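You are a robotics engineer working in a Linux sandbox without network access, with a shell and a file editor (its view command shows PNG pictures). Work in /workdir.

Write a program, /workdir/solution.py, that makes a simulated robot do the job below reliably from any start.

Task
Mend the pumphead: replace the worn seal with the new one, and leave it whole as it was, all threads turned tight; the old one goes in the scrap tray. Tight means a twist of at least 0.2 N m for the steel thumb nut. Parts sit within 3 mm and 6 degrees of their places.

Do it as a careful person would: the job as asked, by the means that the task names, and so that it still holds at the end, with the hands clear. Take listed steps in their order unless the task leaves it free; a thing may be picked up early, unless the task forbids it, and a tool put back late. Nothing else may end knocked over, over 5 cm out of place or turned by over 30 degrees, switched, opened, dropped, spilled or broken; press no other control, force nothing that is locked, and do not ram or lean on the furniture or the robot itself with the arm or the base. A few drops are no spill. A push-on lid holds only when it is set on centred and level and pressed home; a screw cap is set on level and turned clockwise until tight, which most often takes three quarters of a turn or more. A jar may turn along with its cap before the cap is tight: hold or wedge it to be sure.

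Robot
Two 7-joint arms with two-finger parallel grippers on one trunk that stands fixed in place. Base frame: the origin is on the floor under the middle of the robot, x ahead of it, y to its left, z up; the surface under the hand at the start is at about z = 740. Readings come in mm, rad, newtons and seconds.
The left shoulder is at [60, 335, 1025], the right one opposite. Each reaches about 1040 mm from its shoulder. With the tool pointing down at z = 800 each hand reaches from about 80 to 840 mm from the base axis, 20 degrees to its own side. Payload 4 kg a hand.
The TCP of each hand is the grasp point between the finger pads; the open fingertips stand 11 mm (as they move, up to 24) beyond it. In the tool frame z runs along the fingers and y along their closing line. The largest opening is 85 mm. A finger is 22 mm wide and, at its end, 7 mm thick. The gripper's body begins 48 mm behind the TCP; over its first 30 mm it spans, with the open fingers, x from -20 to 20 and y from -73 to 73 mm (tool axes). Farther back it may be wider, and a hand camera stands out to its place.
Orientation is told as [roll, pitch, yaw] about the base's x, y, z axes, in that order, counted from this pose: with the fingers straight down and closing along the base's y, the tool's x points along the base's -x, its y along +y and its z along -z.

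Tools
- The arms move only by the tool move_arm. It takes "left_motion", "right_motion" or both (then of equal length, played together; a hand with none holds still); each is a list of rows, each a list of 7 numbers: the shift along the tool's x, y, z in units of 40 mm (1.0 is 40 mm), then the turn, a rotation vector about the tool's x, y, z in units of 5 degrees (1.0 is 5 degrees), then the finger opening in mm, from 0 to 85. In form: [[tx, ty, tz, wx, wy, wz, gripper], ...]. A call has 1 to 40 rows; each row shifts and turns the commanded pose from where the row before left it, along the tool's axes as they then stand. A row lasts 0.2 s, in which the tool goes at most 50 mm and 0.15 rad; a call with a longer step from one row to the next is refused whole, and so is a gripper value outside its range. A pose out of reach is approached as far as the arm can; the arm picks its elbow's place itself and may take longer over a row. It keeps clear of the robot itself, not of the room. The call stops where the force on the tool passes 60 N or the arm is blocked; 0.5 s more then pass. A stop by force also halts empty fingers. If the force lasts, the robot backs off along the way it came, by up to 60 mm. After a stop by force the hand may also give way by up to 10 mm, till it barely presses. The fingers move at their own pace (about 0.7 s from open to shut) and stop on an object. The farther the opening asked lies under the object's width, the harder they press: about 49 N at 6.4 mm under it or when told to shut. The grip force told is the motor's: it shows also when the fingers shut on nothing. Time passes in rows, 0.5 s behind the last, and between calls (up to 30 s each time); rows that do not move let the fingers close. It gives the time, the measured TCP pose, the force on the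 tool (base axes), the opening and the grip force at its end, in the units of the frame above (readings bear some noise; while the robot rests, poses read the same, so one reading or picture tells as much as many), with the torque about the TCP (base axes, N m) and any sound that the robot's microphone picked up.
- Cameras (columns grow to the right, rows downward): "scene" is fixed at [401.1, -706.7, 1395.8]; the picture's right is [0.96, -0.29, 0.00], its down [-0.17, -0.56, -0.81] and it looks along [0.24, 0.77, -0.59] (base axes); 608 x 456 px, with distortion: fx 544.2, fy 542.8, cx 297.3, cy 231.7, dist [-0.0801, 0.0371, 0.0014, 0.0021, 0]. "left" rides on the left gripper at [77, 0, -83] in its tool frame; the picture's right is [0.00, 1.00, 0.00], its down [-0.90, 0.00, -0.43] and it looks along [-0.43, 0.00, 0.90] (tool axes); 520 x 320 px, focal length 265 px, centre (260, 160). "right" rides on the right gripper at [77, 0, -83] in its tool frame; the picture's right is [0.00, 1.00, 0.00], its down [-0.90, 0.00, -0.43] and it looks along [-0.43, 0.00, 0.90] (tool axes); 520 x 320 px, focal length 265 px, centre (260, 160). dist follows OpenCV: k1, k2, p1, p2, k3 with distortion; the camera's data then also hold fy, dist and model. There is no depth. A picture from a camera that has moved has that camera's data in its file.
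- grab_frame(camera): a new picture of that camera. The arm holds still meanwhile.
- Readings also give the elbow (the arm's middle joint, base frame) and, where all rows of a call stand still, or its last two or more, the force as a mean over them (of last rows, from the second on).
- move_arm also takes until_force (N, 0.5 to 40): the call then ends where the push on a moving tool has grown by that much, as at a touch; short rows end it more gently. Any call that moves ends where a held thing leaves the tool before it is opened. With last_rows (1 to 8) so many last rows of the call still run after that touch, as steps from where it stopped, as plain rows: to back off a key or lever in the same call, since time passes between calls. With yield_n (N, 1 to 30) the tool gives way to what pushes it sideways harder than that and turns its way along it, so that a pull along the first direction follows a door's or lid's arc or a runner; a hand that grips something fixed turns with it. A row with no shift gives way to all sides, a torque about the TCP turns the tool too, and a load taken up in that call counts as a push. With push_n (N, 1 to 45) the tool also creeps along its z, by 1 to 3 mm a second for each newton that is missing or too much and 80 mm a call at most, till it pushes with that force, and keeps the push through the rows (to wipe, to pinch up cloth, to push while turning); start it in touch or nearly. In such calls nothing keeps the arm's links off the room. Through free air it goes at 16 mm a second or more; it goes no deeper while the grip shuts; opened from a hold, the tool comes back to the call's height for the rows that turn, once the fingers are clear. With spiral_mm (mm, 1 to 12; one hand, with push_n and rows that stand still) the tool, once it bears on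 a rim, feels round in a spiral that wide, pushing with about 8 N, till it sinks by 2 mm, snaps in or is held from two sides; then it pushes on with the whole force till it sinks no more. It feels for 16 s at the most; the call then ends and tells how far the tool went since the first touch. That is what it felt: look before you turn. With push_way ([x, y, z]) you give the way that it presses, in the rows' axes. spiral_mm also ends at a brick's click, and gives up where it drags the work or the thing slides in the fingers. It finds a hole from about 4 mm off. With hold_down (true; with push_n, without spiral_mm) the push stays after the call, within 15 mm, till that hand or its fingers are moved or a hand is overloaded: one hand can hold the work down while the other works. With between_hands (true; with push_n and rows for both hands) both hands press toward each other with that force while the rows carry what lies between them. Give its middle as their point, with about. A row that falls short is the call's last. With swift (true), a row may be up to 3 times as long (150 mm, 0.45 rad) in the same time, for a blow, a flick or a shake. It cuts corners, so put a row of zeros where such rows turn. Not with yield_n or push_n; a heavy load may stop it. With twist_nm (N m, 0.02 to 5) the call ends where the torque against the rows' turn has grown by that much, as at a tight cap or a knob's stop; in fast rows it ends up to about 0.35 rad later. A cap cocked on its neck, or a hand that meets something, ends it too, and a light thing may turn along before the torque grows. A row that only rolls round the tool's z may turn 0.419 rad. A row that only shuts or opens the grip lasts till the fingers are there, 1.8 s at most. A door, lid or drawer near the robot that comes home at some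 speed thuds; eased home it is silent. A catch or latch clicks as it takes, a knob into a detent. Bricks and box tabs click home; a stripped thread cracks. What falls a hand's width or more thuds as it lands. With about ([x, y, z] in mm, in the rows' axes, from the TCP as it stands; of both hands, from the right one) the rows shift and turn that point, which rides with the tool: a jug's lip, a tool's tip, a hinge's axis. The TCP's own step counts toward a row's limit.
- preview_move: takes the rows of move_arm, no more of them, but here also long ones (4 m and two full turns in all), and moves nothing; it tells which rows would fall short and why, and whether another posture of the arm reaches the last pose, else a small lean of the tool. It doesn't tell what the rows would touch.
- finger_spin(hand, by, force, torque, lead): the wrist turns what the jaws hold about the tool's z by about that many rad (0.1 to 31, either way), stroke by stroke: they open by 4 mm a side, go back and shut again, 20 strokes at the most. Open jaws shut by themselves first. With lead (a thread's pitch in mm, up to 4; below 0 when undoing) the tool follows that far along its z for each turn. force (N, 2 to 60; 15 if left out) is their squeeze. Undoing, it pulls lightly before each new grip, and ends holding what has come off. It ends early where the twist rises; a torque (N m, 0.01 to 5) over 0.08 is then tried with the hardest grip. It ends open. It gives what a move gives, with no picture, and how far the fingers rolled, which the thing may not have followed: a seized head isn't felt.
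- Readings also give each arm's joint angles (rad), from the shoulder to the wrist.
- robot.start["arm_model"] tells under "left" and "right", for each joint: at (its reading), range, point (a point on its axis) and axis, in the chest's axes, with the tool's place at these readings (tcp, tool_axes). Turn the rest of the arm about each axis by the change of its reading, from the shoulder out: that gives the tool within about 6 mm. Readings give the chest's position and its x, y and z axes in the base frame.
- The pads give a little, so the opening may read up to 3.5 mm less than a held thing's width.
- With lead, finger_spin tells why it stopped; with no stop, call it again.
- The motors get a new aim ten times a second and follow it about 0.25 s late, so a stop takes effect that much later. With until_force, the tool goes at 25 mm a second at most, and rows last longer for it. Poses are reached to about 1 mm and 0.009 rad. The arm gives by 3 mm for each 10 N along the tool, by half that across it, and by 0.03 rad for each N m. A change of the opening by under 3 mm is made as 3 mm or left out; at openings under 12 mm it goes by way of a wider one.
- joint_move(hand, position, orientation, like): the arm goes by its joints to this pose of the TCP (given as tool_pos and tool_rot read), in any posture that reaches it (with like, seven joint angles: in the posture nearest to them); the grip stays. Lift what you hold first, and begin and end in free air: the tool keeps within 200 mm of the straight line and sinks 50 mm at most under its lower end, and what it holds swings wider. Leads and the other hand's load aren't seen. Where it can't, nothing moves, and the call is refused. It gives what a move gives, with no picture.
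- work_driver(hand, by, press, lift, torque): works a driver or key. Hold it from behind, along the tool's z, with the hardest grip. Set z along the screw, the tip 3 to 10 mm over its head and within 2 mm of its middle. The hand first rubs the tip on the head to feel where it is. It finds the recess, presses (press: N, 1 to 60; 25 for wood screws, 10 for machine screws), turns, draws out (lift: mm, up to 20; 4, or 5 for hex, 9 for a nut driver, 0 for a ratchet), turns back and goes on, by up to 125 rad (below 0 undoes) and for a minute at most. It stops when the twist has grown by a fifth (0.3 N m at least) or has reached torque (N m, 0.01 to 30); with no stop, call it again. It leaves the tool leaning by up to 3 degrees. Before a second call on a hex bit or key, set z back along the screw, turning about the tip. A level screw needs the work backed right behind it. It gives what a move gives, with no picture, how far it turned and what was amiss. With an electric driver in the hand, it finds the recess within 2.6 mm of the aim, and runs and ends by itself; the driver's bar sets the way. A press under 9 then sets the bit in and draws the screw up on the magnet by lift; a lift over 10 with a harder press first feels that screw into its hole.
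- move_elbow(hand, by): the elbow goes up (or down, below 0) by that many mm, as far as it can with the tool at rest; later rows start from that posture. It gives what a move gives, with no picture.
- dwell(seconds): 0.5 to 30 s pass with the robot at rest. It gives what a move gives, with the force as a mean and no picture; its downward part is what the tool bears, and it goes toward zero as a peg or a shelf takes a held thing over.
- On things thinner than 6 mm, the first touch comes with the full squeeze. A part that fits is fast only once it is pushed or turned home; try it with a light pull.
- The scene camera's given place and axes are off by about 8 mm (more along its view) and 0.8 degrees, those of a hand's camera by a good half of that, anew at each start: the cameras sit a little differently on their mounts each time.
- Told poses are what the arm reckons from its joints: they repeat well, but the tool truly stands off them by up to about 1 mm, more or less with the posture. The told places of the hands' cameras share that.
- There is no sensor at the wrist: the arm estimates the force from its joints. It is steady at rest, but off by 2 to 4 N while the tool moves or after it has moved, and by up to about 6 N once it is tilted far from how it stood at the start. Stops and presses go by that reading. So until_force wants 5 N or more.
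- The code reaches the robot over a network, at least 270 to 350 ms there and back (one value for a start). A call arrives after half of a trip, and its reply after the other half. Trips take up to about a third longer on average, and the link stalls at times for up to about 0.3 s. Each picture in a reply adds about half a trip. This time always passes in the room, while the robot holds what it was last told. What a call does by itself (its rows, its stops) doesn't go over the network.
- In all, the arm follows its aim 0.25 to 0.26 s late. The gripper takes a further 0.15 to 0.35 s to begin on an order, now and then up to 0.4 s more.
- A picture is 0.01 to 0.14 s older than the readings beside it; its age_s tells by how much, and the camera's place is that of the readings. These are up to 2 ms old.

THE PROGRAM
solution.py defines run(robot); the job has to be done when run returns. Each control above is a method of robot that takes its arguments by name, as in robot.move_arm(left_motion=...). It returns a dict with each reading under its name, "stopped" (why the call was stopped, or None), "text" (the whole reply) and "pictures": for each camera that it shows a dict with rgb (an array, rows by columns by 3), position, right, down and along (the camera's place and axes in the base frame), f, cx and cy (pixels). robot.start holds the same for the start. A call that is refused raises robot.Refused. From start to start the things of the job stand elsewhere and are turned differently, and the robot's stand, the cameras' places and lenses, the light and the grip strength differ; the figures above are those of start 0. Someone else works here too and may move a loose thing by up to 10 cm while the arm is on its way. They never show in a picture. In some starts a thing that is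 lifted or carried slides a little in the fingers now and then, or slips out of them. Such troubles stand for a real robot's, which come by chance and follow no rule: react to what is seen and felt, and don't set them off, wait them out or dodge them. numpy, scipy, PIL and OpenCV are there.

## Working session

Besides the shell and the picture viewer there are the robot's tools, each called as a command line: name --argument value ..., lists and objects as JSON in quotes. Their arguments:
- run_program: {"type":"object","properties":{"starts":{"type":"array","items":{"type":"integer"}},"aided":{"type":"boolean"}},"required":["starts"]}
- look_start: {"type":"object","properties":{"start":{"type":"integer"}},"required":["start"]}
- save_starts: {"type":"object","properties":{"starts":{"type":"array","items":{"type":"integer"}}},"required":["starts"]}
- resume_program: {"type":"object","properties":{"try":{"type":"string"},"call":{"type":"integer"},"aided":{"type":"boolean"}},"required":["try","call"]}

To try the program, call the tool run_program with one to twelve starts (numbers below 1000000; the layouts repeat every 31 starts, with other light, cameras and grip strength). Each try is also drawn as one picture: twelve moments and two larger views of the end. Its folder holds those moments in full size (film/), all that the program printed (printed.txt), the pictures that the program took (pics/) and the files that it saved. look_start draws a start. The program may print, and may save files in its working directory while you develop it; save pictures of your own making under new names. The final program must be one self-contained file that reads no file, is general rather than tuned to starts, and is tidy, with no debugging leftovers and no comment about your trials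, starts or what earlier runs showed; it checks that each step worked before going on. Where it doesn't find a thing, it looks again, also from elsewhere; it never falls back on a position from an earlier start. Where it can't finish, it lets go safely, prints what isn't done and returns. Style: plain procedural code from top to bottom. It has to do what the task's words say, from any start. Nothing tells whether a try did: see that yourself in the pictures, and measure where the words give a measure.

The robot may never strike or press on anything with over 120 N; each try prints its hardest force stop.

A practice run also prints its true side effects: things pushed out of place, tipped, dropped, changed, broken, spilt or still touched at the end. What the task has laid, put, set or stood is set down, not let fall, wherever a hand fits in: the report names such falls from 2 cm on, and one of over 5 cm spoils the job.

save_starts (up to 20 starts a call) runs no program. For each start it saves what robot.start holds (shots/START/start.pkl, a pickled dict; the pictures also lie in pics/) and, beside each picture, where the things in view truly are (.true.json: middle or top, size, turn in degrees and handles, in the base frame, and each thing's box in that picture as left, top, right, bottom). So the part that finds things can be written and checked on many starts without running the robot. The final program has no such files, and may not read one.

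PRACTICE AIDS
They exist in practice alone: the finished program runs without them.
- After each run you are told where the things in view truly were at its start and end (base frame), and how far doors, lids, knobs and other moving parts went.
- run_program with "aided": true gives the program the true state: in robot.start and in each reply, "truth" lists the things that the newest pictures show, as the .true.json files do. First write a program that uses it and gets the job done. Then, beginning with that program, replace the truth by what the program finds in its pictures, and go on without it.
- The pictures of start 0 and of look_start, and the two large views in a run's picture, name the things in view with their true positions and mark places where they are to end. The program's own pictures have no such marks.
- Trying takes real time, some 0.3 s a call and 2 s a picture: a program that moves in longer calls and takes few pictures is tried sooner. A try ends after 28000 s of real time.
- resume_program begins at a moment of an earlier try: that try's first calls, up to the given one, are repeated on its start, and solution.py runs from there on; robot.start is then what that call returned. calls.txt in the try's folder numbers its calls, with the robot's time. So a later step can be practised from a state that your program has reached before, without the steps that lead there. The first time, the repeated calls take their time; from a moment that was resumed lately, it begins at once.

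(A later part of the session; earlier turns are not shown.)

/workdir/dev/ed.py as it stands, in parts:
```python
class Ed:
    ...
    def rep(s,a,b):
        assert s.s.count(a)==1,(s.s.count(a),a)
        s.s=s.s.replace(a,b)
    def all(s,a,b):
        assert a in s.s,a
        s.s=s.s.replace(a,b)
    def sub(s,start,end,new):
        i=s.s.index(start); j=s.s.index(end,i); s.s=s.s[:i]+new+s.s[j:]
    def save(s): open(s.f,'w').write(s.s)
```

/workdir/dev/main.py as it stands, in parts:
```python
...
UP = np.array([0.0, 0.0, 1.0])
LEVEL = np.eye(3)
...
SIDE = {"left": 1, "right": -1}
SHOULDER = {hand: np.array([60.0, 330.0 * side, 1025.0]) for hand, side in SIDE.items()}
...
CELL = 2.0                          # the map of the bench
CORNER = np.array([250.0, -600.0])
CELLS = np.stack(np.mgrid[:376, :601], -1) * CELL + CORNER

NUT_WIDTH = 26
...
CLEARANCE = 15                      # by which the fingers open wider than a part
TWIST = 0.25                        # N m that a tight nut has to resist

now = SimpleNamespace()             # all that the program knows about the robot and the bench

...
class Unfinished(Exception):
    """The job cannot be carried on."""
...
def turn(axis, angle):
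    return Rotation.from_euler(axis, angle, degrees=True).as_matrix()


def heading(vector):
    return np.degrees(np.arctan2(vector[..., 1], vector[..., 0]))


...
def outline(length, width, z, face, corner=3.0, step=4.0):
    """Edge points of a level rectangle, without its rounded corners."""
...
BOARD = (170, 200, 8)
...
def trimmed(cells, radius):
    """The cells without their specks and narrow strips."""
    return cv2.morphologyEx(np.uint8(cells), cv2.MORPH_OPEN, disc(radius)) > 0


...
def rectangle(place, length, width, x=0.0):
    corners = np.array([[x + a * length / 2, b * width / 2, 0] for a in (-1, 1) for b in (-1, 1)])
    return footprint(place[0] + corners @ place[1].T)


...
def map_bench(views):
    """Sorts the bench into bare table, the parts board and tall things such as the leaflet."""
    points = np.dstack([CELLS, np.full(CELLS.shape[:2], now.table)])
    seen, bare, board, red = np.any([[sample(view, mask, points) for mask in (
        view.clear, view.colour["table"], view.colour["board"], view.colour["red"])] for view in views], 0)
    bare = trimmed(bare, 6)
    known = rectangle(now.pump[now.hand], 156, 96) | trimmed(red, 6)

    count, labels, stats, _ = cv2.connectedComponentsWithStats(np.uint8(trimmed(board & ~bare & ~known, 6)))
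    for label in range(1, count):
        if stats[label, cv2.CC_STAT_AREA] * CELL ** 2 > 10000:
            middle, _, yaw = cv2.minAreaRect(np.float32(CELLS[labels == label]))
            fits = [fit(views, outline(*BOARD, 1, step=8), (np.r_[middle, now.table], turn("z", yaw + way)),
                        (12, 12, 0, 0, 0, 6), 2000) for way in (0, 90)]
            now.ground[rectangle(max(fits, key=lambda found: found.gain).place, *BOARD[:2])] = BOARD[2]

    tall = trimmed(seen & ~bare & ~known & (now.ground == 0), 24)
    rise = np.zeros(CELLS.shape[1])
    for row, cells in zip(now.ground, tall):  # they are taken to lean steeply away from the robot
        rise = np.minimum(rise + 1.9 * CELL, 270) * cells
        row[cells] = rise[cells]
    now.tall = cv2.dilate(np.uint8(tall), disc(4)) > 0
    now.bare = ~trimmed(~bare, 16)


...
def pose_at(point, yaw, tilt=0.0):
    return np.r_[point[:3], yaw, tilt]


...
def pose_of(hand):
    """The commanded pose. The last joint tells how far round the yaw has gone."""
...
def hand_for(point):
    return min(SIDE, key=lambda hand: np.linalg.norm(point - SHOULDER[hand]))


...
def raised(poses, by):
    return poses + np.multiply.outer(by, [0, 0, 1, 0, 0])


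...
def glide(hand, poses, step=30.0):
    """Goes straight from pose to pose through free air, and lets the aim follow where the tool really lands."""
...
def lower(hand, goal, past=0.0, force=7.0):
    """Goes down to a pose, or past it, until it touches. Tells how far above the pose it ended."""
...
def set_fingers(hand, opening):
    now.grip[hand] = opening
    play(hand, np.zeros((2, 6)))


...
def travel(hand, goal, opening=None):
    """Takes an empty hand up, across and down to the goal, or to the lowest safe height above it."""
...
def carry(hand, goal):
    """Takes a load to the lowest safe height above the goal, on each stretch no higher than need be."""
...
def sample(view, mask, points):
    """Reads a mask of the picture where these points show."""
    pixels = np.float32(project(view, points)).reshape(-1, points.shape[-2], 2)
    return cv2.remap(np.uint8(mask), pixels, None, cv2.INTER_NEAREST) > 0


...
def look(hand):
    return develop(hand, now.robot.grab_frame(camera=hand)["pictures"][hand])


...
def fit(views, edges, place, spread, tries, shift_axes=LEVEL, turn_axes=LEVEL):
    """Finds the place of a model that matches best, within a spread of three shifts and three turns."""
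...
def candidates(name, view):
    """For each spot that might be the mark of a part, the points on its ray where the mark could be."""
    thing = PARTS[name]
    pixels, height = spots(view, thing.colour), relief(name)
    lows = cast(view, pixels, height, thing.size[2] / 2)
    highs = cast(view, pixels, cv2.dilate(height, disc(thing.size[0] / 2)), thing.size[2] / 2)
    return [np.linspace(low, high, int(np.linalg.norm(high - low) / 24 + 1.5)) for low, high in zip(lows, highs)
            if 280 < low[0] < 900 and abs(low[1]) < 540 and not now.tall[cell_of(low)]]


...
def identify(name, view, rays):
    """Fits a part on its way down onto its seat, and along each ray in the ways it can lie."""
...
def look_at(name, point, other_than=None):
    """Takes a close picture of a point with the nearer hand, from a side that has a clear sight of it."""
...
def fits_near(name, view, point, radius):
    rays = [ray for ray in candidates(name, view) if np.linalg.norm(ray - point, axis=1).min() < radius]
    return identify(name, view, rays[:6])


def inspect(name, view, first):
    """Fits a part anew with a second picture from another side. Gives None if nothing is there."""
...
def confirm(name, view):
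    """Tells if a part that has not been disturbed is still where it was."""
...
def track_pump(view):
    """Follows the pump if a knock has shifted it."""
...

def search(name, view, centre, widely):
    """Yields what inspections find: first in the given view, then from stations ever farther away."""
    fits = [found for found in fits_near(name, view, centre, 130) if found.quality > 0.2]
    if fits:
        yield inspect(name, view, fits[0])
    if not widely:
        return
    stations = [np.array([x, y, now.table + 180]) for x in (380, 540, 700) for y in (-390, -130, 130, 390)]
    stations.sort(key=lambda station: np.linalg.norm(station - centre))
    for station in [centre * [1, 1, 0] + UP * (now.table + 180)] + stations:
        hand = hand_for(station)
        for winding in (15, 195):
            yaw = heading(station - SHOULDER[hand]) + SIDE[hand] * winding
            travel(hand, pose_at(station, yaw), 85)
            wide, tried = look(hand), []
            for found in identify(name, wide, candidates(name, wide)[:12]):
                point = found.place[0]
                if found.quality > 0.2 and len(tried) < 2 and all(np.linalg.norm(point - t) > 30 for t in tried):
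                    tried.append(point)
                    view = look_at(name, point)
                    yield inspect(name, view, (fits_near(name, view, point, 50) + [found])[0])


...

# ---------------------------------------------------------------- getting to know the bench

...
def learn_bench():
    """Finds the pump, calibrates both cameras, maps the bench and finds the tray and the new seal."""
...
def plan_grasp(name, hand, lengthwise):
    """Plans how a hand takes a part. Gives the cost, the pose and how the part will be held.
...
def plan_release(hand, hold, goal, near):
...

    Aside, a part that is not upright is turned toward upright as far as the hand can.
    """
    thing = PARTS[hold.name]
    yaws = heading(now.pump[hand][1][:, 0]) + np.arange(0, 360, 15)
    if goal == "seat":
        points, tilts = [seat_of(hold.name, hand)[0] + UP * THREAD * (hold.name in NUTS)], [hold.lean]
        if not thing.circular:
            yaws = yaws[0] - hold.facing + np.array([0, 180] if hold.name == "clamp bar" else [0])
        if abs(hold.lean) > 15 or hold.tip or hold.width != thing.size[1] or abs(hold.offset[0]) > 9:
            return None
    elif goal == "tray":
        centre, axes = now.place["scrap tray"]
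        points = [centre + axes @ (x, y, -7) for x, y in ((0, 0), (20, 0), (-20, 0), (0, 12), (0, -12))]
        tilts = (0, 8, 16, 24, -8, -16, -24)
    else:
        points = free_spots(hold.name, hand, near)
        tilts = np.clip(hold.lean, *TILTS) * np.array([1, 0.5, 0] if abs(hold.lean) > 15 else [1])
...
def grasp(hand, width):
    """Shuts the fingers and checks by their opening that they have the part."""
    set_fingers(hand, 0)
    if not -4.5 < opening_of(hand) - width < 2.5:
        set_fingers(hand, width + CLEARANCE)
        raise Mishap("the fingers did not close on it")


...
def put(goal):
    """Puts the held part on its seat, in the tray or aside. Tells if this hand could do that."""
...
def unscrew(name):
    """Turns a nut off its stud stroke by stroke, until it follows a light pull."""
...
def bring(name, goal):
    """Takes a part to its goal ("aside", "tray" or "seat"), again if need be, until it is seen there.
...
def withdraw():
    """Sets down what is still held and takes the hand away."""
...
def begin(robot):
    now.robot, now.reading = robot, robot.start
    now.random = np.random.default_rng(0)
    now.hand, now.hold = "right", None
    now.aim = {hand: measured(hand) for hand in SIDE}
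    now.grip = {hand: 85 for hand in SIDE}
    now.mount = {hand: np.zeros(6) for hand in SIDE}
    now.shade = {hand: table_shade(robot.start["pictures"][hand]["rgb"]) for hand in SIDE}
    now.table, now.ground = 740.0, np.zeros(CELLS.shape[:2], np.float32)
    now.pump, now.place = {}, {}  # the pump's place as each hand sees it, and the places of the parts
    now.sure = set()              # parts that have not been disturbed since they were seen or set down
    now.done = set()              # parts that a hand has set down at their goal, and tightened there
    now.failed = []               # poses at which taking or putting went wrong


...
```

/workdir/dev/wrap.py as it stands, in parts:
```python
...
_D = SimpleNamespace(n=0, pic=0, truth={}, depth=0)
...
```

View /workdir/dev/end.png

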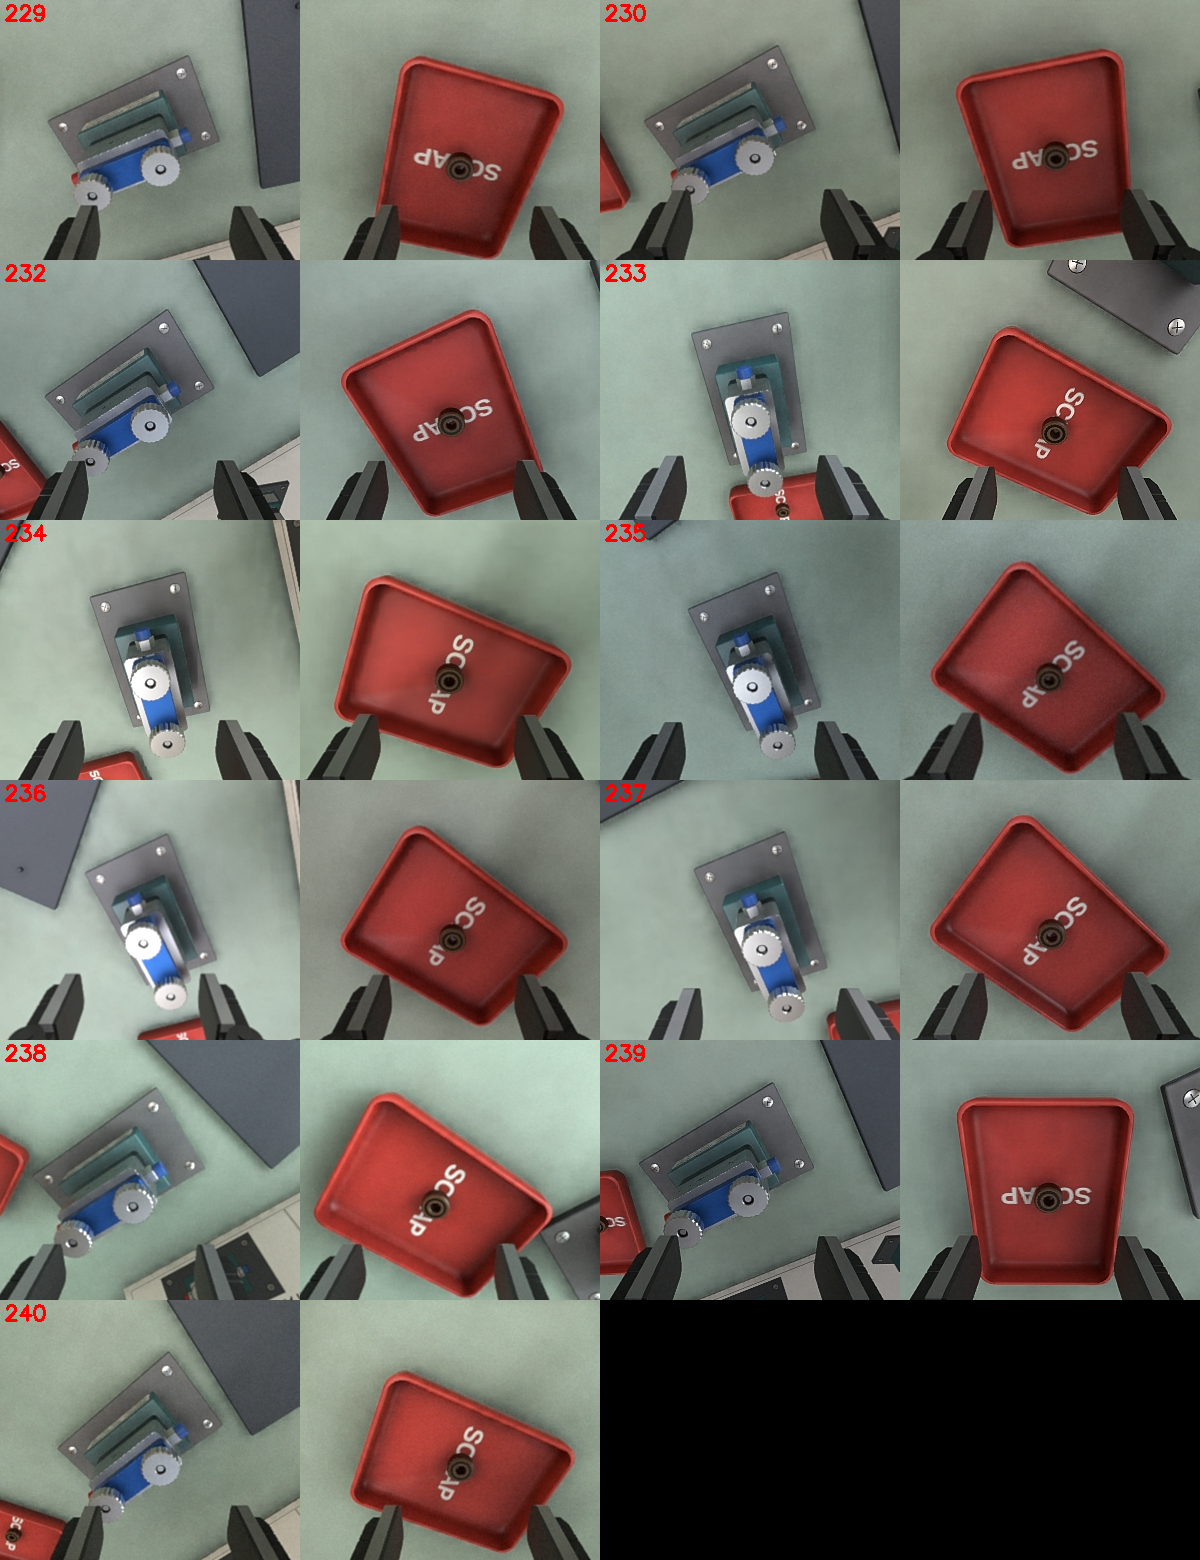

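View /workdir/dev/end2.png

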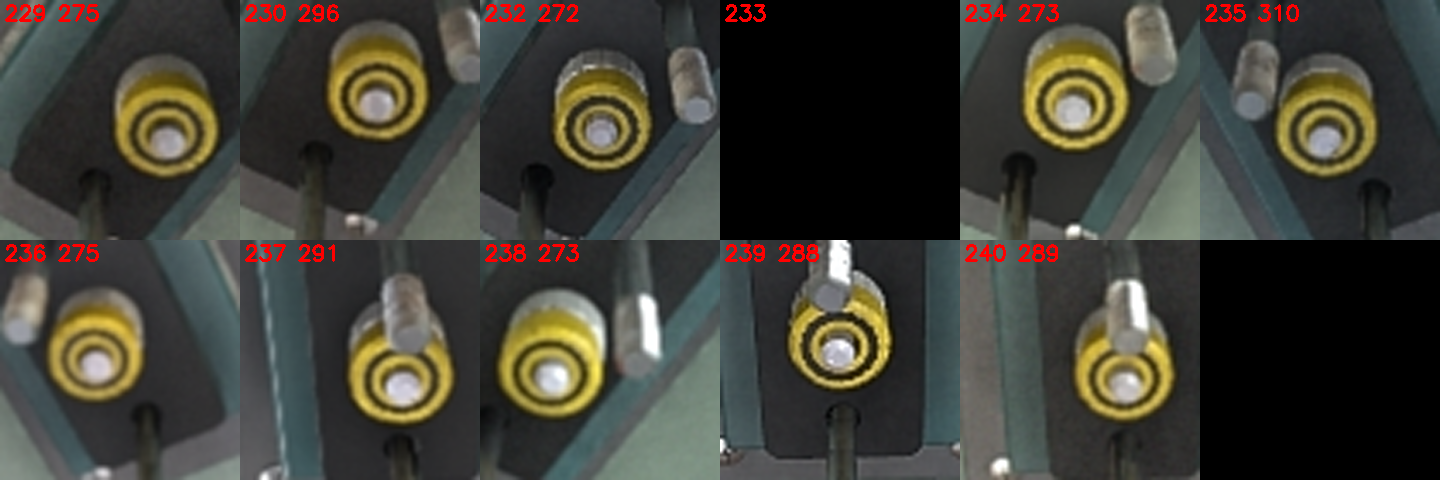

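View /workdir/dev/scenes.png

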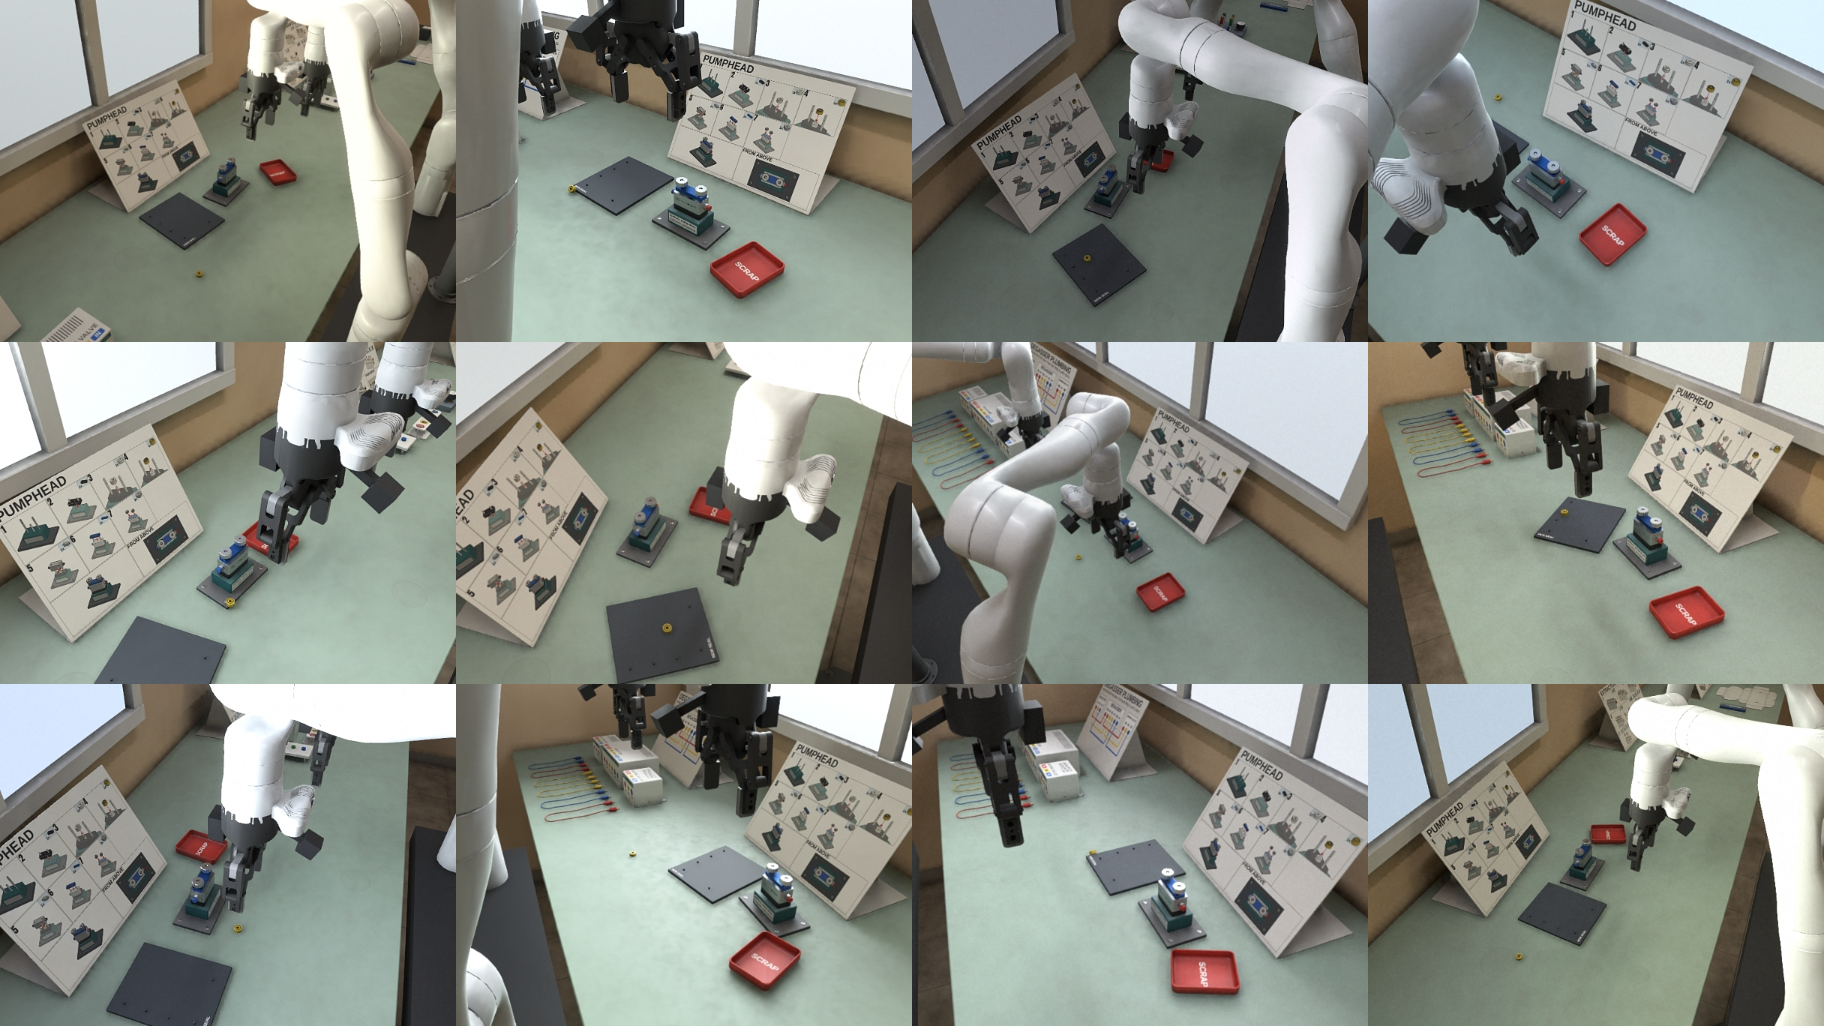

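```bash
cd /workdir/dev; cat ed.py mk.sh mkres.py; cat wrap.py; cat sm.sh; cat sealpics.py
```

```text
class Ed:
    def __init__(s,f='main.py'): s.f=f; s.s=open(f).read()
    def rep(s,a,b):
        assert s.s.count(a)==1,(s.s.count(a),a)
        s.s=s.s.replace(a,b)
    def all(s,a,b):
        assert a in s.s,a
        s.s=s.s.replace(a,b)
    def sub(s,start,end,new):
        i=s.s.index(start); j=s.s.index(end,i); s.s=s.s[:i]+new+s.s[j:]
    def save(s): open(s.f,'w').write(s.s)
#!/bin/bash
cd /workdir && cat dev/main.py dev/wrap.py $1 > solution.py && python -m py_compile solution.py && echo built
# usage: mkres.py run call 'python statements'  -> builds solution.py that resumes with the saved state
import sys,pickle,base64,zlib,subprocess,glob
import numpy as np
sys.path.insert(0,'/workdir/dev')
run,call,body=sys.argv[1],int(sys.argv[2]),sys.argv[3]
f=[f for f in sorted(glob.glob(f'/workdir/runs/{run}/state*.pkl')) if int(f[-7:-4])<=call][-1]
st=pickle.load(open(f,'rb'))
if int(f[-7:-4])!=call:
    st.update(pickle.load(open(f'/workdir/runs/{run}/v{call:03d}.pkl','rb'))['state'])
st['failed']=[p[:5] for p in st['failed']]
blob=base64.b64encode(zlib.compress(pickle.dumps(st))).decode()
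open('/tmp/res.py','w').write((open(sys.argv[4]).read() if len(sys.argv)>4 else '')+f'''
import base64 as _b, zlib as _z
_STEPS=[("inlet nut", "aside"), ("outlet nut", "aside"), ("clamp bar", "aside"), ("head block", "aside"), ("worn seal", "tray"), ("new seal", "seat"), ("head block", "seat"), ("clamp bar", "seat"), ("outlet nut", "seat"), ("inlet nut", "seat")]
def _resume(robot):
    begin(_Robot.first) if hasattr(_Robot, 'first') else None
    vars(now).update(_pk.loads(_z.decompress(_b.b64decode("{blob}"))))
    now.robot, now.reading, now.random = robot, robot.start, np.random.default_rng(1)
    _D.n = {call}; _D.last = set()
'''+''.join('    '+l+'\n' for l in body.split('\n')))
subprocess.run(['/workdir/dev/mk.sh','/tmp/res.py'])


# ======== development wrapper (not part of the final program) ========
import pickle as _pk, time as _tm, traceback as _tb
np.set_printoptions(precision=1, suppress=True, linewidth=200)
_D = SimpleNamespace(n=0, pic=0, truth={}, depth=0)
def _state():
    return {k: v for k, v in vars(now).items() if k not in ('robot', 'reading', 'random')}
class _Robot:
    def __init__(s, r):
        s.r = r; s.start = r.start; s.Refused = r.Refused; s.note(r.start)
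    def note(s, r):
        if r.get('truth'):
            names = {o['name'] for o in r['truth']}
            for n in names: _D.truth[n] = [o for o in r['truth'] if o['name'] == n]
            _D.last = names
    def move_arm(s, **k):
        r = s.r.move_arm(**k); _D.n += 1
        h = 'left' if 'left_motion' in k else 'right'
        opt = {a: b for a, b in k.items() if not a.endswith('_motion')}
        ex = [l for l in r['text'].split('\n') if not l.startswith(('left_', 'right_', 'chest', 'clock', 'left joints', 'right joints', 'stopped in row')) and l.strip()]
        print(f"   [{_D.n}] {r['clock']:.0f}s {h[0]} n={len(k[h+'_motion'])} p={np.array(r[h+'_tool_pos'])} r={np.degrees(r[h+'_tool_rot'])} j7={r[h+'_joint angles'][6]:.2f} F={np.array(r[h+'_contact_force'])} Tz={r[h+'_torque'][2]} o={r[h+'_opening']} g={r[h+'_grip_force']} {opt or ''} {'STOP '+r['stopped'][:70] if r['stopped'] else ''} {str(ex)[:200] if ex else ''}")
        return r
    def joint_move(s, **k):
        r = s.r.joint_move(**k); _D.n += 1; h = k['hand']
        print(f"   [{_D.n}] {r['clock']:.0f}s joint_move {h} p={np.array(r[h+'_tool_pos'])} r={np.degrees(r[h+'_tool_rot'])} q={r[h+'_joint angles']} {r['stopped']}")
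        return r
    def grab_frame(s, camera):
        r = s.r.grab_frame(camera=camera); _D.n += 1; s.note(r)
        p = dict(r['pictures'][camera]); p['rgb'] = cv2.imencode('.png', p['rgb'])[1]
        st = _state(); st.pop('ground', None); st.pop('tall', None); st.pop('bare', None)
        _pk.dump({'pic': p, 'hand': camera, 'reading': {k: v for k, v in now.reading.items() if k not in ('pictures', 'truth')}, 'truth': r.get('truth'), 'state': st}, open(f'v{_D.n:03d}.pkl', 'wb'))
        print(f"   [{_D.n}] picture {camera}")
        return r
_TN = {'inlet nut': 'steel thumb nut', 'outlet nut': 'steel thumb nut', 'head block': 'steel head block', 'new seal': 'seal', 'scrap tray': 'scrap tray'}
def _true(name, c):
    n = _TN.get(name, name); os = _D.truth.get(n, [])
    if not os: return ''
    o = min(os, key=lambda o: np.linalg.norm(np.array(o.get('centre', o.get('top'))) - c))
    t = np.array(o.get('centre', o.get('top')))
    return f"TRUE {t} yaw {o.get('yaw')} tilt {o.get('tilt')} err {c - t}" + ('' if n in _D.last else ' (stale)')
def _trace(fn, show):
    f = globals()[fn]
    def g(*a, **k):
        t = _tm.process_time()
        r = f(*a, **k)
        try:
            m = show(r, *a, **k)
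            if m: print(f"  {fn}: {m} ({_tm.process_time()-t:.1f}s cpu)")
        except Exception: _tb.print_exc()
        return r
    globals()[fn] = g
def _pl(p): return f"{p[0]} yaw {heading(p[1][:,0]):.1f} tilt {np.degrees(np.arccos(np.clip(p[1][2,2],-1,1))):.0f}/{heading(p[1][:,2]):.0f}"
_trace('find', lambda r, n, **k: f"{n} {_pl(now.place[n])} {_true(n, now.place[n][0])}")
_trace('fit', lambda r, v, e, p, s, t, *a: ((t == 1000 and len(a) == 0) or len(a) == 2 or e is PUMP_EDGES or e is BASE_EDGES) and f"spread {s} q={r.quality:.2f} g={r.gain:.3f} {_pl(r.place)}")
_trace('identify', lambda r, n, v, p: len(p) and f"{n} points {len(p)} " + '; '.join(f"q={f.quality:.2f} g={f.gain:.3f} {_pl(f.place)}" for f in r[:3]))
_trace('inspect', lambda r, n, v, f: f"{n} {r and 'q=%.2f g=%.3f %s' % (r.quality, r.gain, _pl(r.place))} from {f.place[0]}")
_trace('calibrate', lambda r, h, v: f"{h} {r} mount {np.round(now.mount[h],2).tolist()} pump {_pl(now.pump[h])} table {now.table:.1f}")
_trace('plan_grasp', lambda r, n, h, l: f"{n} {h} {'L' if l else 'X'} tip {r[2].tip} cost {r[0]:.2f} pose {r[1]} off {r[2].offset} lean {r[2].lean:.0f} facing {r[2].facing}")
_trace('plan_release', lambda r, h, hold, g, near: f"{hold.name} {h} {g} {r}")
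_trace('measure_hold', lambda r, v: f"{now.hold.name} off {now.hold.offset} lean {now.hold.lean:.1f} {_true(now.hold.name, measured(v.hand)[0] + measured(v.hand)[1] @ now.hold.offset)}")
_trace('track_pump', lambda r, v: f"{_pl(now.pump[v.hand])} TRUE {[(o['centre'], o['yaw']) for o in _D.truth.get('wash housing', [])]}")
_trace('lower', lambda r, *a, **k: f"{r:.1f}")
_bring = bring
def bring(name, goal):
    print(f"== {name} -> {goal} at call {_D.n}, {now.reading['clock']:.0f}s")
    _pk.dump(_state(), open(f'state{_D.n:03d}.pkl', 'wb'))
    return _bring(name, goal)
_map = map_bench
def map_bench(views):
    _map(views)
    h = relief() - now.table
    im = np.dstack([np.clip(h * 10, 0, 255), now.bare * 120, np.clip(h, 0, 255)]).astype(np.uint8)
    cv2.imwrite('map.png', im[::-1, ::-1])
_run = run
def run(robot):
    _pk.dump({k: v for k, v in robot.start.items()}, open('start.pkl', 'wb'))
    try: (_resume if '_resume' in globals() else _run)(_Robot(robot))
    except Exception: print(_tb.format_exc())
    print(' ' * 3000 + '.')
#!/bin/bash
# one line per run
for d in "$@"; do echo "$(basename $d): $(grep -E "^(The|Stop|While|Trace|[A-Za-z]*Error)" $d/printed.txt | cut -c1-90 | sed 's/The seal is replaced.*/OK/; s/: it slipped out of the fingers/:SLIP/; s/: the fingers did not close on it/:NOGRIP/; s/^The //' | tr '\n' ' ') | none $(grep -c 'inspect.*None' $d/printed.txt) oor $(grep -c 'out of reach' $d/printed.txt) pics $(grep -c 'picture' $d/printed.txt)"; done
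"""crop of the new seal as last seen on the piston, from unaided runs"""
import sys,glob,json,cv2,numpy as np
out=[]
for r in sys.argv[2:]:
    s=int(r.split('start')[-1])%31
    t=[o for f in glob.glob(f'/workdir/shots/{s}/**/*.true.json',recursive=True) for o in (lambda d: d if isinstance(d,list) else d.get('things',d))(json.load(open(f))) if o['name']=='wash housing']
    P=np.r_[t[0]['centre'][:2],812.]
    fs=sorted(glob.glob(f'{r}/pics/*.png'),key=lambda f:int(f.split('/')[-1].split('_')[0])); best=None
    for f in fs:
        if 'scene' in f: continue
        j=json.load(open(f[:-3]+'json')); A=np.array([j['right'],j['down'],j['along']]); l=A@(P-j['position'])
        if not 100<l[2]<200: continue
        x,y=(l[:2]/l[2]*j['f']+[j['cx'],j['cy']]).astype(int)
        if not(40<x<480 and 40<y<200): continue
        im=cv2.imread(f); c=im[y-35:y+35,x-35:x+35]; b,g,rr=[c[...,i].astype(float)+10 for i in range(3)]
        if ((b/g<0.6)&(rr/g>0.95)&(rr/g<1.45)&(g>100)).sum()>200: best=(f,c)
    c=cv2.resize(best[1],(240,240),interpolation=cv2.INTER_CUBIC) if best else np.zeros((240,240,3),np.uint8)
    cv2.putText(c,r[-3:]+' '+(best[0].split('/')[-1][:3] if best else ''),(4,20),0,0.7,(0,0,255),2); out.append(c)
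while len(out)%6: out.append(out[0]*0)
cv2.imwrite(sys.argv[1],np.vstack([np.hstack(out[i:i+6]) for i in range(0,len(out),6)]))
```

```bash
cd /workdir/dev; cat > e14.py <<'E'
from ed import Ed
e = Ed()
e.rep('''CORNER = np.array([250.0, -600.0])
CELLS = np.stack(np.mgrid[:376, :601], -1) * CELL + CORNER
''', '''CORNER = np.array([250.0, -950.0])
CELLS = np.stack(np.mgrid[:376, :951], -1) * CELL + CORNER
OWN_SPAN, FULL_SPAN = 540, 900      # to either side: the pump's share of the bench, and what the hands can search
''')
e.rep('''TWIST = 0.25                        # N m that a tight nut has to resist
''', '''TWIST = 0.25                        # N m that a tight nut has to resist
CLEAR_GAIN = 0.135                  # above this a fit is clear, below it faint
''')
e.sub('def map_bench(views):', '    rise = np.zeros(CELLS.shape[1])', '''def map_bench(views):
    """Adds views to the map, and sorts it into bare table, the parts board and tall things such as the leaflet."""
    points = np.dstack([CELLS, np.full(CELLS.shape[:2], now.table)])
    now.sighted |= np.any([[sample(view, mask, points) for mask in (
        view.clear, view.colour["table"], view.colour["board"], view.colour["red"])] for view in views], 0)
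    seen, bare, dark, red = now.sighted
    bare = trimmed(bare, 6)
    unknown = seen & ~bare & ~rectangle(now.pump[now.hand], 156, 96) & ~trimmed(red, 6)

    count, labels, stats, _ = cv2.connectedComponentsWithStats(np.uint8(trimmed(dark & unknown & ~now.board, 6)))
    for label in range(1, count):
        if stats[label, cv2.CC_STAT_AREA] * CELL ** 2 > 10000:
            middle, _, yaw = cv2.minAreaRect(np.float32(CELLS[labels == label]))
            fits = [fit(views, outline(*BOARD, 1, step=8), (np.r_[middle, now.table], turn("z", yaw + way)),
                        (12, 12, 0, 0, 0, 6), 2000) for way in (0, 90)]
            now.board |= rectangle(max(fits, key=lambda found: found.gain).place, *BOARD[:2])

    now.ground = np.float32(now.board * BOARD[2])
    tall = trimmed(unknown & ~now.board, 24)
''')
e.rep('abs(low[1]) < 540 and', 'abs(low[1]) < now.span and')
e.sub('def search(name, view, centre, widely):', '# ---------------------------------------------------------------- getting to know the bench', '''def views_from(station):
    """Yields two pictures from a point over the bench, facing opposite ways."""
    hand = hand_for(station)
    for winding in (15, 195):
        travel(hand, pose_at(station, heading(station - SHOULDER[hand]) + SIDE[hand] * winding), 85)
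        yield look(hand)


def follow_up(name, views, most):
    """Yields what inspections find at the likeliest places in these views."""
    fits = [found for view in views for found in identify(name, view, candidates(name, view)[:12])]
    tried = []
    for found in sorted(fits, key=lambda found: -found.gain):
        point = found.place[0]
        if found.quality > 0.2 and len(tried) < most and all(np.linalg.norm(point - t) > 30 for t in tried):
            tried.append(point)
            view = look_at(name, point)
            yield inspect(name, view, (fits_near(name, view, point, 50) + [found])[0])


def search(name, view, centre, widely):
    """Yields what inspections find: first in the given view, then from stations ever farther away."""
    fits = [found for found in fits_near(name, view, centre, 130) if found.quality > 0.2]
    if fits:
        yield inspect(name, view, fits[0])
    if not widely:
        return
    stations = [np.array([x, y, now.table + 180]) for x in (380, 540, 700) for y in (-390, -130, 130, 390)]
    stations.sort(key=lambda station: np.linalg.norm(station - centre))
    for station in [centre * [1, 1, 0] + UP * (now.table + 180)] + stations:
        for wide in views_from(station):
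            yield from follow_up(name, [wide], 2)


def search_bench_ends(name):
    """Yields what inspections find at the ends of the bench, once the other things that stand there are mapped."""
    views = [view for y in (-600, -790, 600, 790) for x in (390, 590)
             for view in views_from(np.array([x, y, now.table + 235]))]
    map_bench(views)
    now.span = FULL_SPAN
    yield from follow_up(name, views, 8)


def choose(finds):
    """The first clear fit, or else the best of the faint ones, or None."""
    faint = []
    for found in filter(None, finds):
        if found.gain > CLEAR_GAIN:
            return found
        faint.append(found)
    return max(faint, key=lambda found: found.gain, default=None)


def find(name, widely=True):
    """Finds a part where it is thought to be, or else searches. A faint fit counts only as a last resort."""
    centre = now.place[name][0]
    view = look_at(name, centre)
    if np.linalg.norm((centre - now.pump[view.hand][0])[:2]) < 40:
        track_pump(view)
    if name in now.sure and confirm(name, view):
        return
    now.sure.discard(name)
    found = choose(search(name, view, centre, widely))
    if widely:
        found = found or choose(search_bench_ends(name))
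        if not found:
            raise Unfinished(f"the {name} was not found")
    if found and (widely or found.gain > CLEAR_GAIN):
        now.place[name] = found.place
        now.sure.add(name)


''')
e.rep('''            yaws = yaws[0] - hold.facing + np.array([0, 180] if hold.name == "clamp bar" else [0])
''', '''            yaws = [yaws[0] - hold.facing]
''')
e.rep('''    now.table, now.ground = 740.0, np.zeros(CELLS.shape[:2], np.float32)
''', '''    now.table, now.span = 740.0, OWN_SPAN
    now.ground, now.board = np.zeros(CELLS.shape[:2], np.float32), np.zeros(CELLS.shape[:2], bool)
    now.sighted = np.zeros((4, *CELLS.shape[:2]), bool)  # cells seen at all, as green, as dark and as red
''')
e.save()
E
PYTHONPATH=. python3 e14.py && diff main_v9.py main.py | head -200; awk 'length>120' main.py
sed -i "s/st.pop('ground', None); /st.pop('ground', None); st.pop('sighted', None); st.pop('board', None); /" wrap.py
cat > fardrill.py <<'E'

# ======== far drill (development only) ========
_FAR = {0: (380, -641), 1: (340, 620), 2: (560, -600), 3: (330, -800), 4: (690, 590), 5: (470, -600), 6: None, 7: (720, -620)}
_search = search
def search(name, view, centre, widely):
    if getattr(_D, 'skip', False):
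        _D.skip = False
        return iter(())
    return _search(name, view, centre, widely)
def _run(robot):
    begin(robot)
    learn_bench()
    k = int(now.robot.start['pictures']['left']['rgb'].sum())
    centre = now.pump['left'][0]
    k = _PICK(robot)
    spot = _FAR[k]
    name = 'inlet nut'
    print('DRILL far', k, spot)
    if spot is None:
        now.place[name] = np.array([450, 0, 748.]), LEVEL
        now.place['dummy'] = None; del now.place['dummy']
        print('DRILL result', choose(search_bench_ends(name)))
        return
    hand = hand_for(np.r_[spot, 750])
    unscrew(name)
    if now.hand != hand:
        put('aside'); find(name)
        cost, pose, hold = plan_grasp(name, hand, True)
        travel(hand, pose, 41); set_fingers(hand, 41); lower(hand, pose); grasp(hand, 26); now.hold = hold
    p = pose_at(np.r_[spot, now.table + 7.5 + now.hold.offset[2]], heading(np.r_[spot, 750] - SHOULDER[hand]) + SIDE[hand] * 60)
    carry(hand, raised(pose_of(hand), 0) * [1, 1, 0, 1, 1] + [0, 0, now.table + 200, 0, 0])
    glide(hand, raised(p, 180)); glide(hand, raised(p, 70))
    print('DRILL ended above', lower(hand, p, past=5))
    now.hold = None; set_fingers(hand, 45); glide(hand, raised(p, 200))
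    now.place[name] = np.array([450, 0, 748.]), LEVEL; now.sure.discard(name)
    _D.skip = True
    try:
        find(name)
        print('DRILL found', now.place[name][0], 'wanted', spot)
        if np.linalg.norm(now.place[name][0][:2] - spot) < 30:
            bring(name, 'seat')
            print('The DRILL OK')
    except Unfinished as t:
        print('Stopped', t)
    withdraw()
def _PICK(robot):
    return int(robot.start['pictures']['left']['rgb'].sum()) % 8
E
cd ..; python3 - <<'E'
import glob,cv2
for r in sorted(glob.glob('runs/042_*'))+sorted(glob.glob('runs/039_*')):
    print(r, int(cv2.imread(r+'/pics/000_left.png').sum())%8)
E
dev/mk.sh dev/fardrill.py
```

```text
39,40c39,41
< CORNER = np.array([250.0, -600.0])
< CELLS = np.stack(np.mgrid[:376, :601], -1) * CELL + CORNER
---
> CORNER = np.array([250.0, -950.0])
> CELLS = np.stack(np.mgrid[:376, :951], -1) * CELL + CORNER
> OWN_SPAN, FULL_SPAN = 540, 900      # to either side: the pump's share of the bench, and what the hands can search
47a49
> CLEAR_GAIN = 0.135                  # above this a fit is clear, below it faint
259c261
<     """Sorts the bench into bare table, the parts board and tall things such as the leaflet."""
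---
>     """Adds views to the map, and sorts it into bare table, the parts board and tall things such as the leaflet."""
261c263
<     seen, bare, board, red = np.any([[sample(view, mask, points) for mask in (
---
>     now.sighted |= np.any([[sample(view, mask, points) for mask in (
262a265
>     seen, bare, dark, red = now.sighted
264c267
<     known = rectangle(now.pump[now.hand], 156, 96) | trimmed(red, 6)
---
>     unknown = seen & ~bare & ~rectangle(now.pump[now.hand], 156, 96) & ~trimmed(red, 6)
266c269
<     count, labels, stats, _ = cv2.connectedComponentsWithStats(np.uint8(trimmed(board & ~bare & ~known, 6)))
---
>     count, labels, stats, _ = cv2.connectedComponentsWithStats(np.uint8(trimmed(dark & unknown & ~now.board, 6)))
272c275
<             now.ground[rectangle(max(fits, key=lambda found: found.gain).place, *BOARD[:2])] = BOARD[2]
---
>             now.board |= rectangle(max(fits, key=lambda found: found.gain).place, *BOARD[:2])
274c277,278
<     tall = trimmed(seen & ~bare & ~known & (now.ground == 0), 24)
---
>     now.ground = np.float32(now.board * BOARD[2])
>     tall = trimmed(unknown & ~now.board, 24)
629c633
<             if 280 < low[0] < 900 and abs(low[1]) < 540 and not now.tall[cell_of(low)]]
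---
>             if 280 < low[0] < 900 and abs(low[1]) < now.span and not now.tall[cell_of(low)]]
787a792,811
> def views_from(station):
>     """Yields two pictures from a point over the bench, facing opposite ways."""
>     hand = hand_for(station)
>     for winding in (15, 195):
>         travel(hand, pose_at(station, heading(station - SHOULDER[hand]) + SIDE[hand] * winding), 85)
>         yield look(hand)
> 
> 
> def follow_up(name, views, most):
>     """Yields what inspections find at the likeliest places in these views."""
>     fits = [found for view in views for found in identify(name, view, candidates(name, view)[:12])]
>     tried = []
>     for found in sorted(fits, key=lambda found: -found.gain):
>         point = found.place[0]
>         if found.quality > 0.2 and len(tried) < most and all(np.linalg.norm(point - t) > 30 for t in tried):
>             tried.append(point)
>             view = look_at(name, point)
>             yield inspect(name, view, (fits_near(name, view, point, 50) + [found])[0])
> 
> 
798,808c822,842
<         hand = hand_for(station)
<         for winding in (15, 195):
<             yaw = heading(station - SHOULDER[hand]) + SIDE[hand] * winding
<             travel(hand, pose_at(station, yaw), 85)
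<             wide, tried = look(hand), []
<             for found in identify(name, wide, candidates(name, wide)[:12]):
<                 point = found.place[0]
<                 if found.quality > 0.2 and len(tried) < 2 and all(np.linalg.norm(point - t) > 30 for t in tried):
<                     tried.append(point)
<                     view = look_at(name, point)
<                     yield inspect(name, view, (fits_near(name, view, point, 50) + [found])[0])
---
>         for wide in views_from(station):
>             yield from follow_up(name, [wide], 2)
> 
> 
> def search_bench_ends(name):
>     """Yields what inspections find at the ends of the bench, once the other things that stand there are mapped."""
>     views = [view for y in (-600, -790, 600, 790) for x in (390, 590)
>              for view in views_from(np.array([x, y, now.table + 235]))]
>     map_bench(views)
>     now.span = FULL_SPAN
>     yield from follow_up(name, views, 8)
> 
> 
> def choose(finds):
>     """The first clear fit, or else the best of the faint ones, or None."""
>     faint = []
>     for found in filter(None, finds):
>         if found.gain > CLEAR_GAIN:
>             return found
>         faint.append(found)
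>     return max(faint, key=lambda found: found.gain, default=None)
820,828c854
<     faint = []
<     for found in filter(None, search(name, view, centre, widely)):
<         if found.gain > 0.135:
<             now.place[name] = found.place
<             now.sure.add(name)
<             return
<         faint.append(found)
<     if widely and not faint:
<         raise Unfinished(f"the {name} was not found")
---
>     found = choose(search(name, view, centre, widely))
830c856,860
<         now.place[name] = max(faint, key=lambda found: found.gain).place
---
>         found = found or choose(search_bench_ends(name))
>         if not found:
>             raise Unfinished(f"the {name} was not found")
>     if found and (widely or found.gain > CLEAR_GAIN):
>         now.place[name] = found.place
1072c1102
<             yaws = yaws[0] - hold.facing + np.array([0, 180] if hold.name == "clamp bar" else [0])
---
>             yaws = [yaws[0] - hold.facing]
1345c1375,1377
<     now.table, now.ground = 740.0, np.zeros(CELLS.shape[:2], np.float32)
---
>     now.table, now.span = 740.0, OWN_SPAN
>     now.ground, now.board = np.zeros(CELLS.shape[:2], np.float32), np.zeros(CELLS.shape[:2], bool)
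>     now.sighted = np.zeros((4, *CELLS.shape[:2]), bool)  # cells seen at all, as green, as dark and as red
runs/042_start229 5
runs/042_start230 1
runs/042_start231 2
runs/042_start232 1
runs/042_start233 3
runs/042_start234 4
runs/042_start235 6
runs/042_start236 3
runs/042_start237 5
runs/042_start238 2
runs/042_start239 2
runs/042_start240 6
runs/039_start217 5
runs/039_start218 4
runs/039_start219 0
runs/039_start220 2
runs/039_start221 1
runs/039_start222 4
runs/039_start223 2
runs/039_start224 4
runs/039_start225 3
runs/039_start226 5
runs/039_start227 2
runs/039_start228 4
built
```

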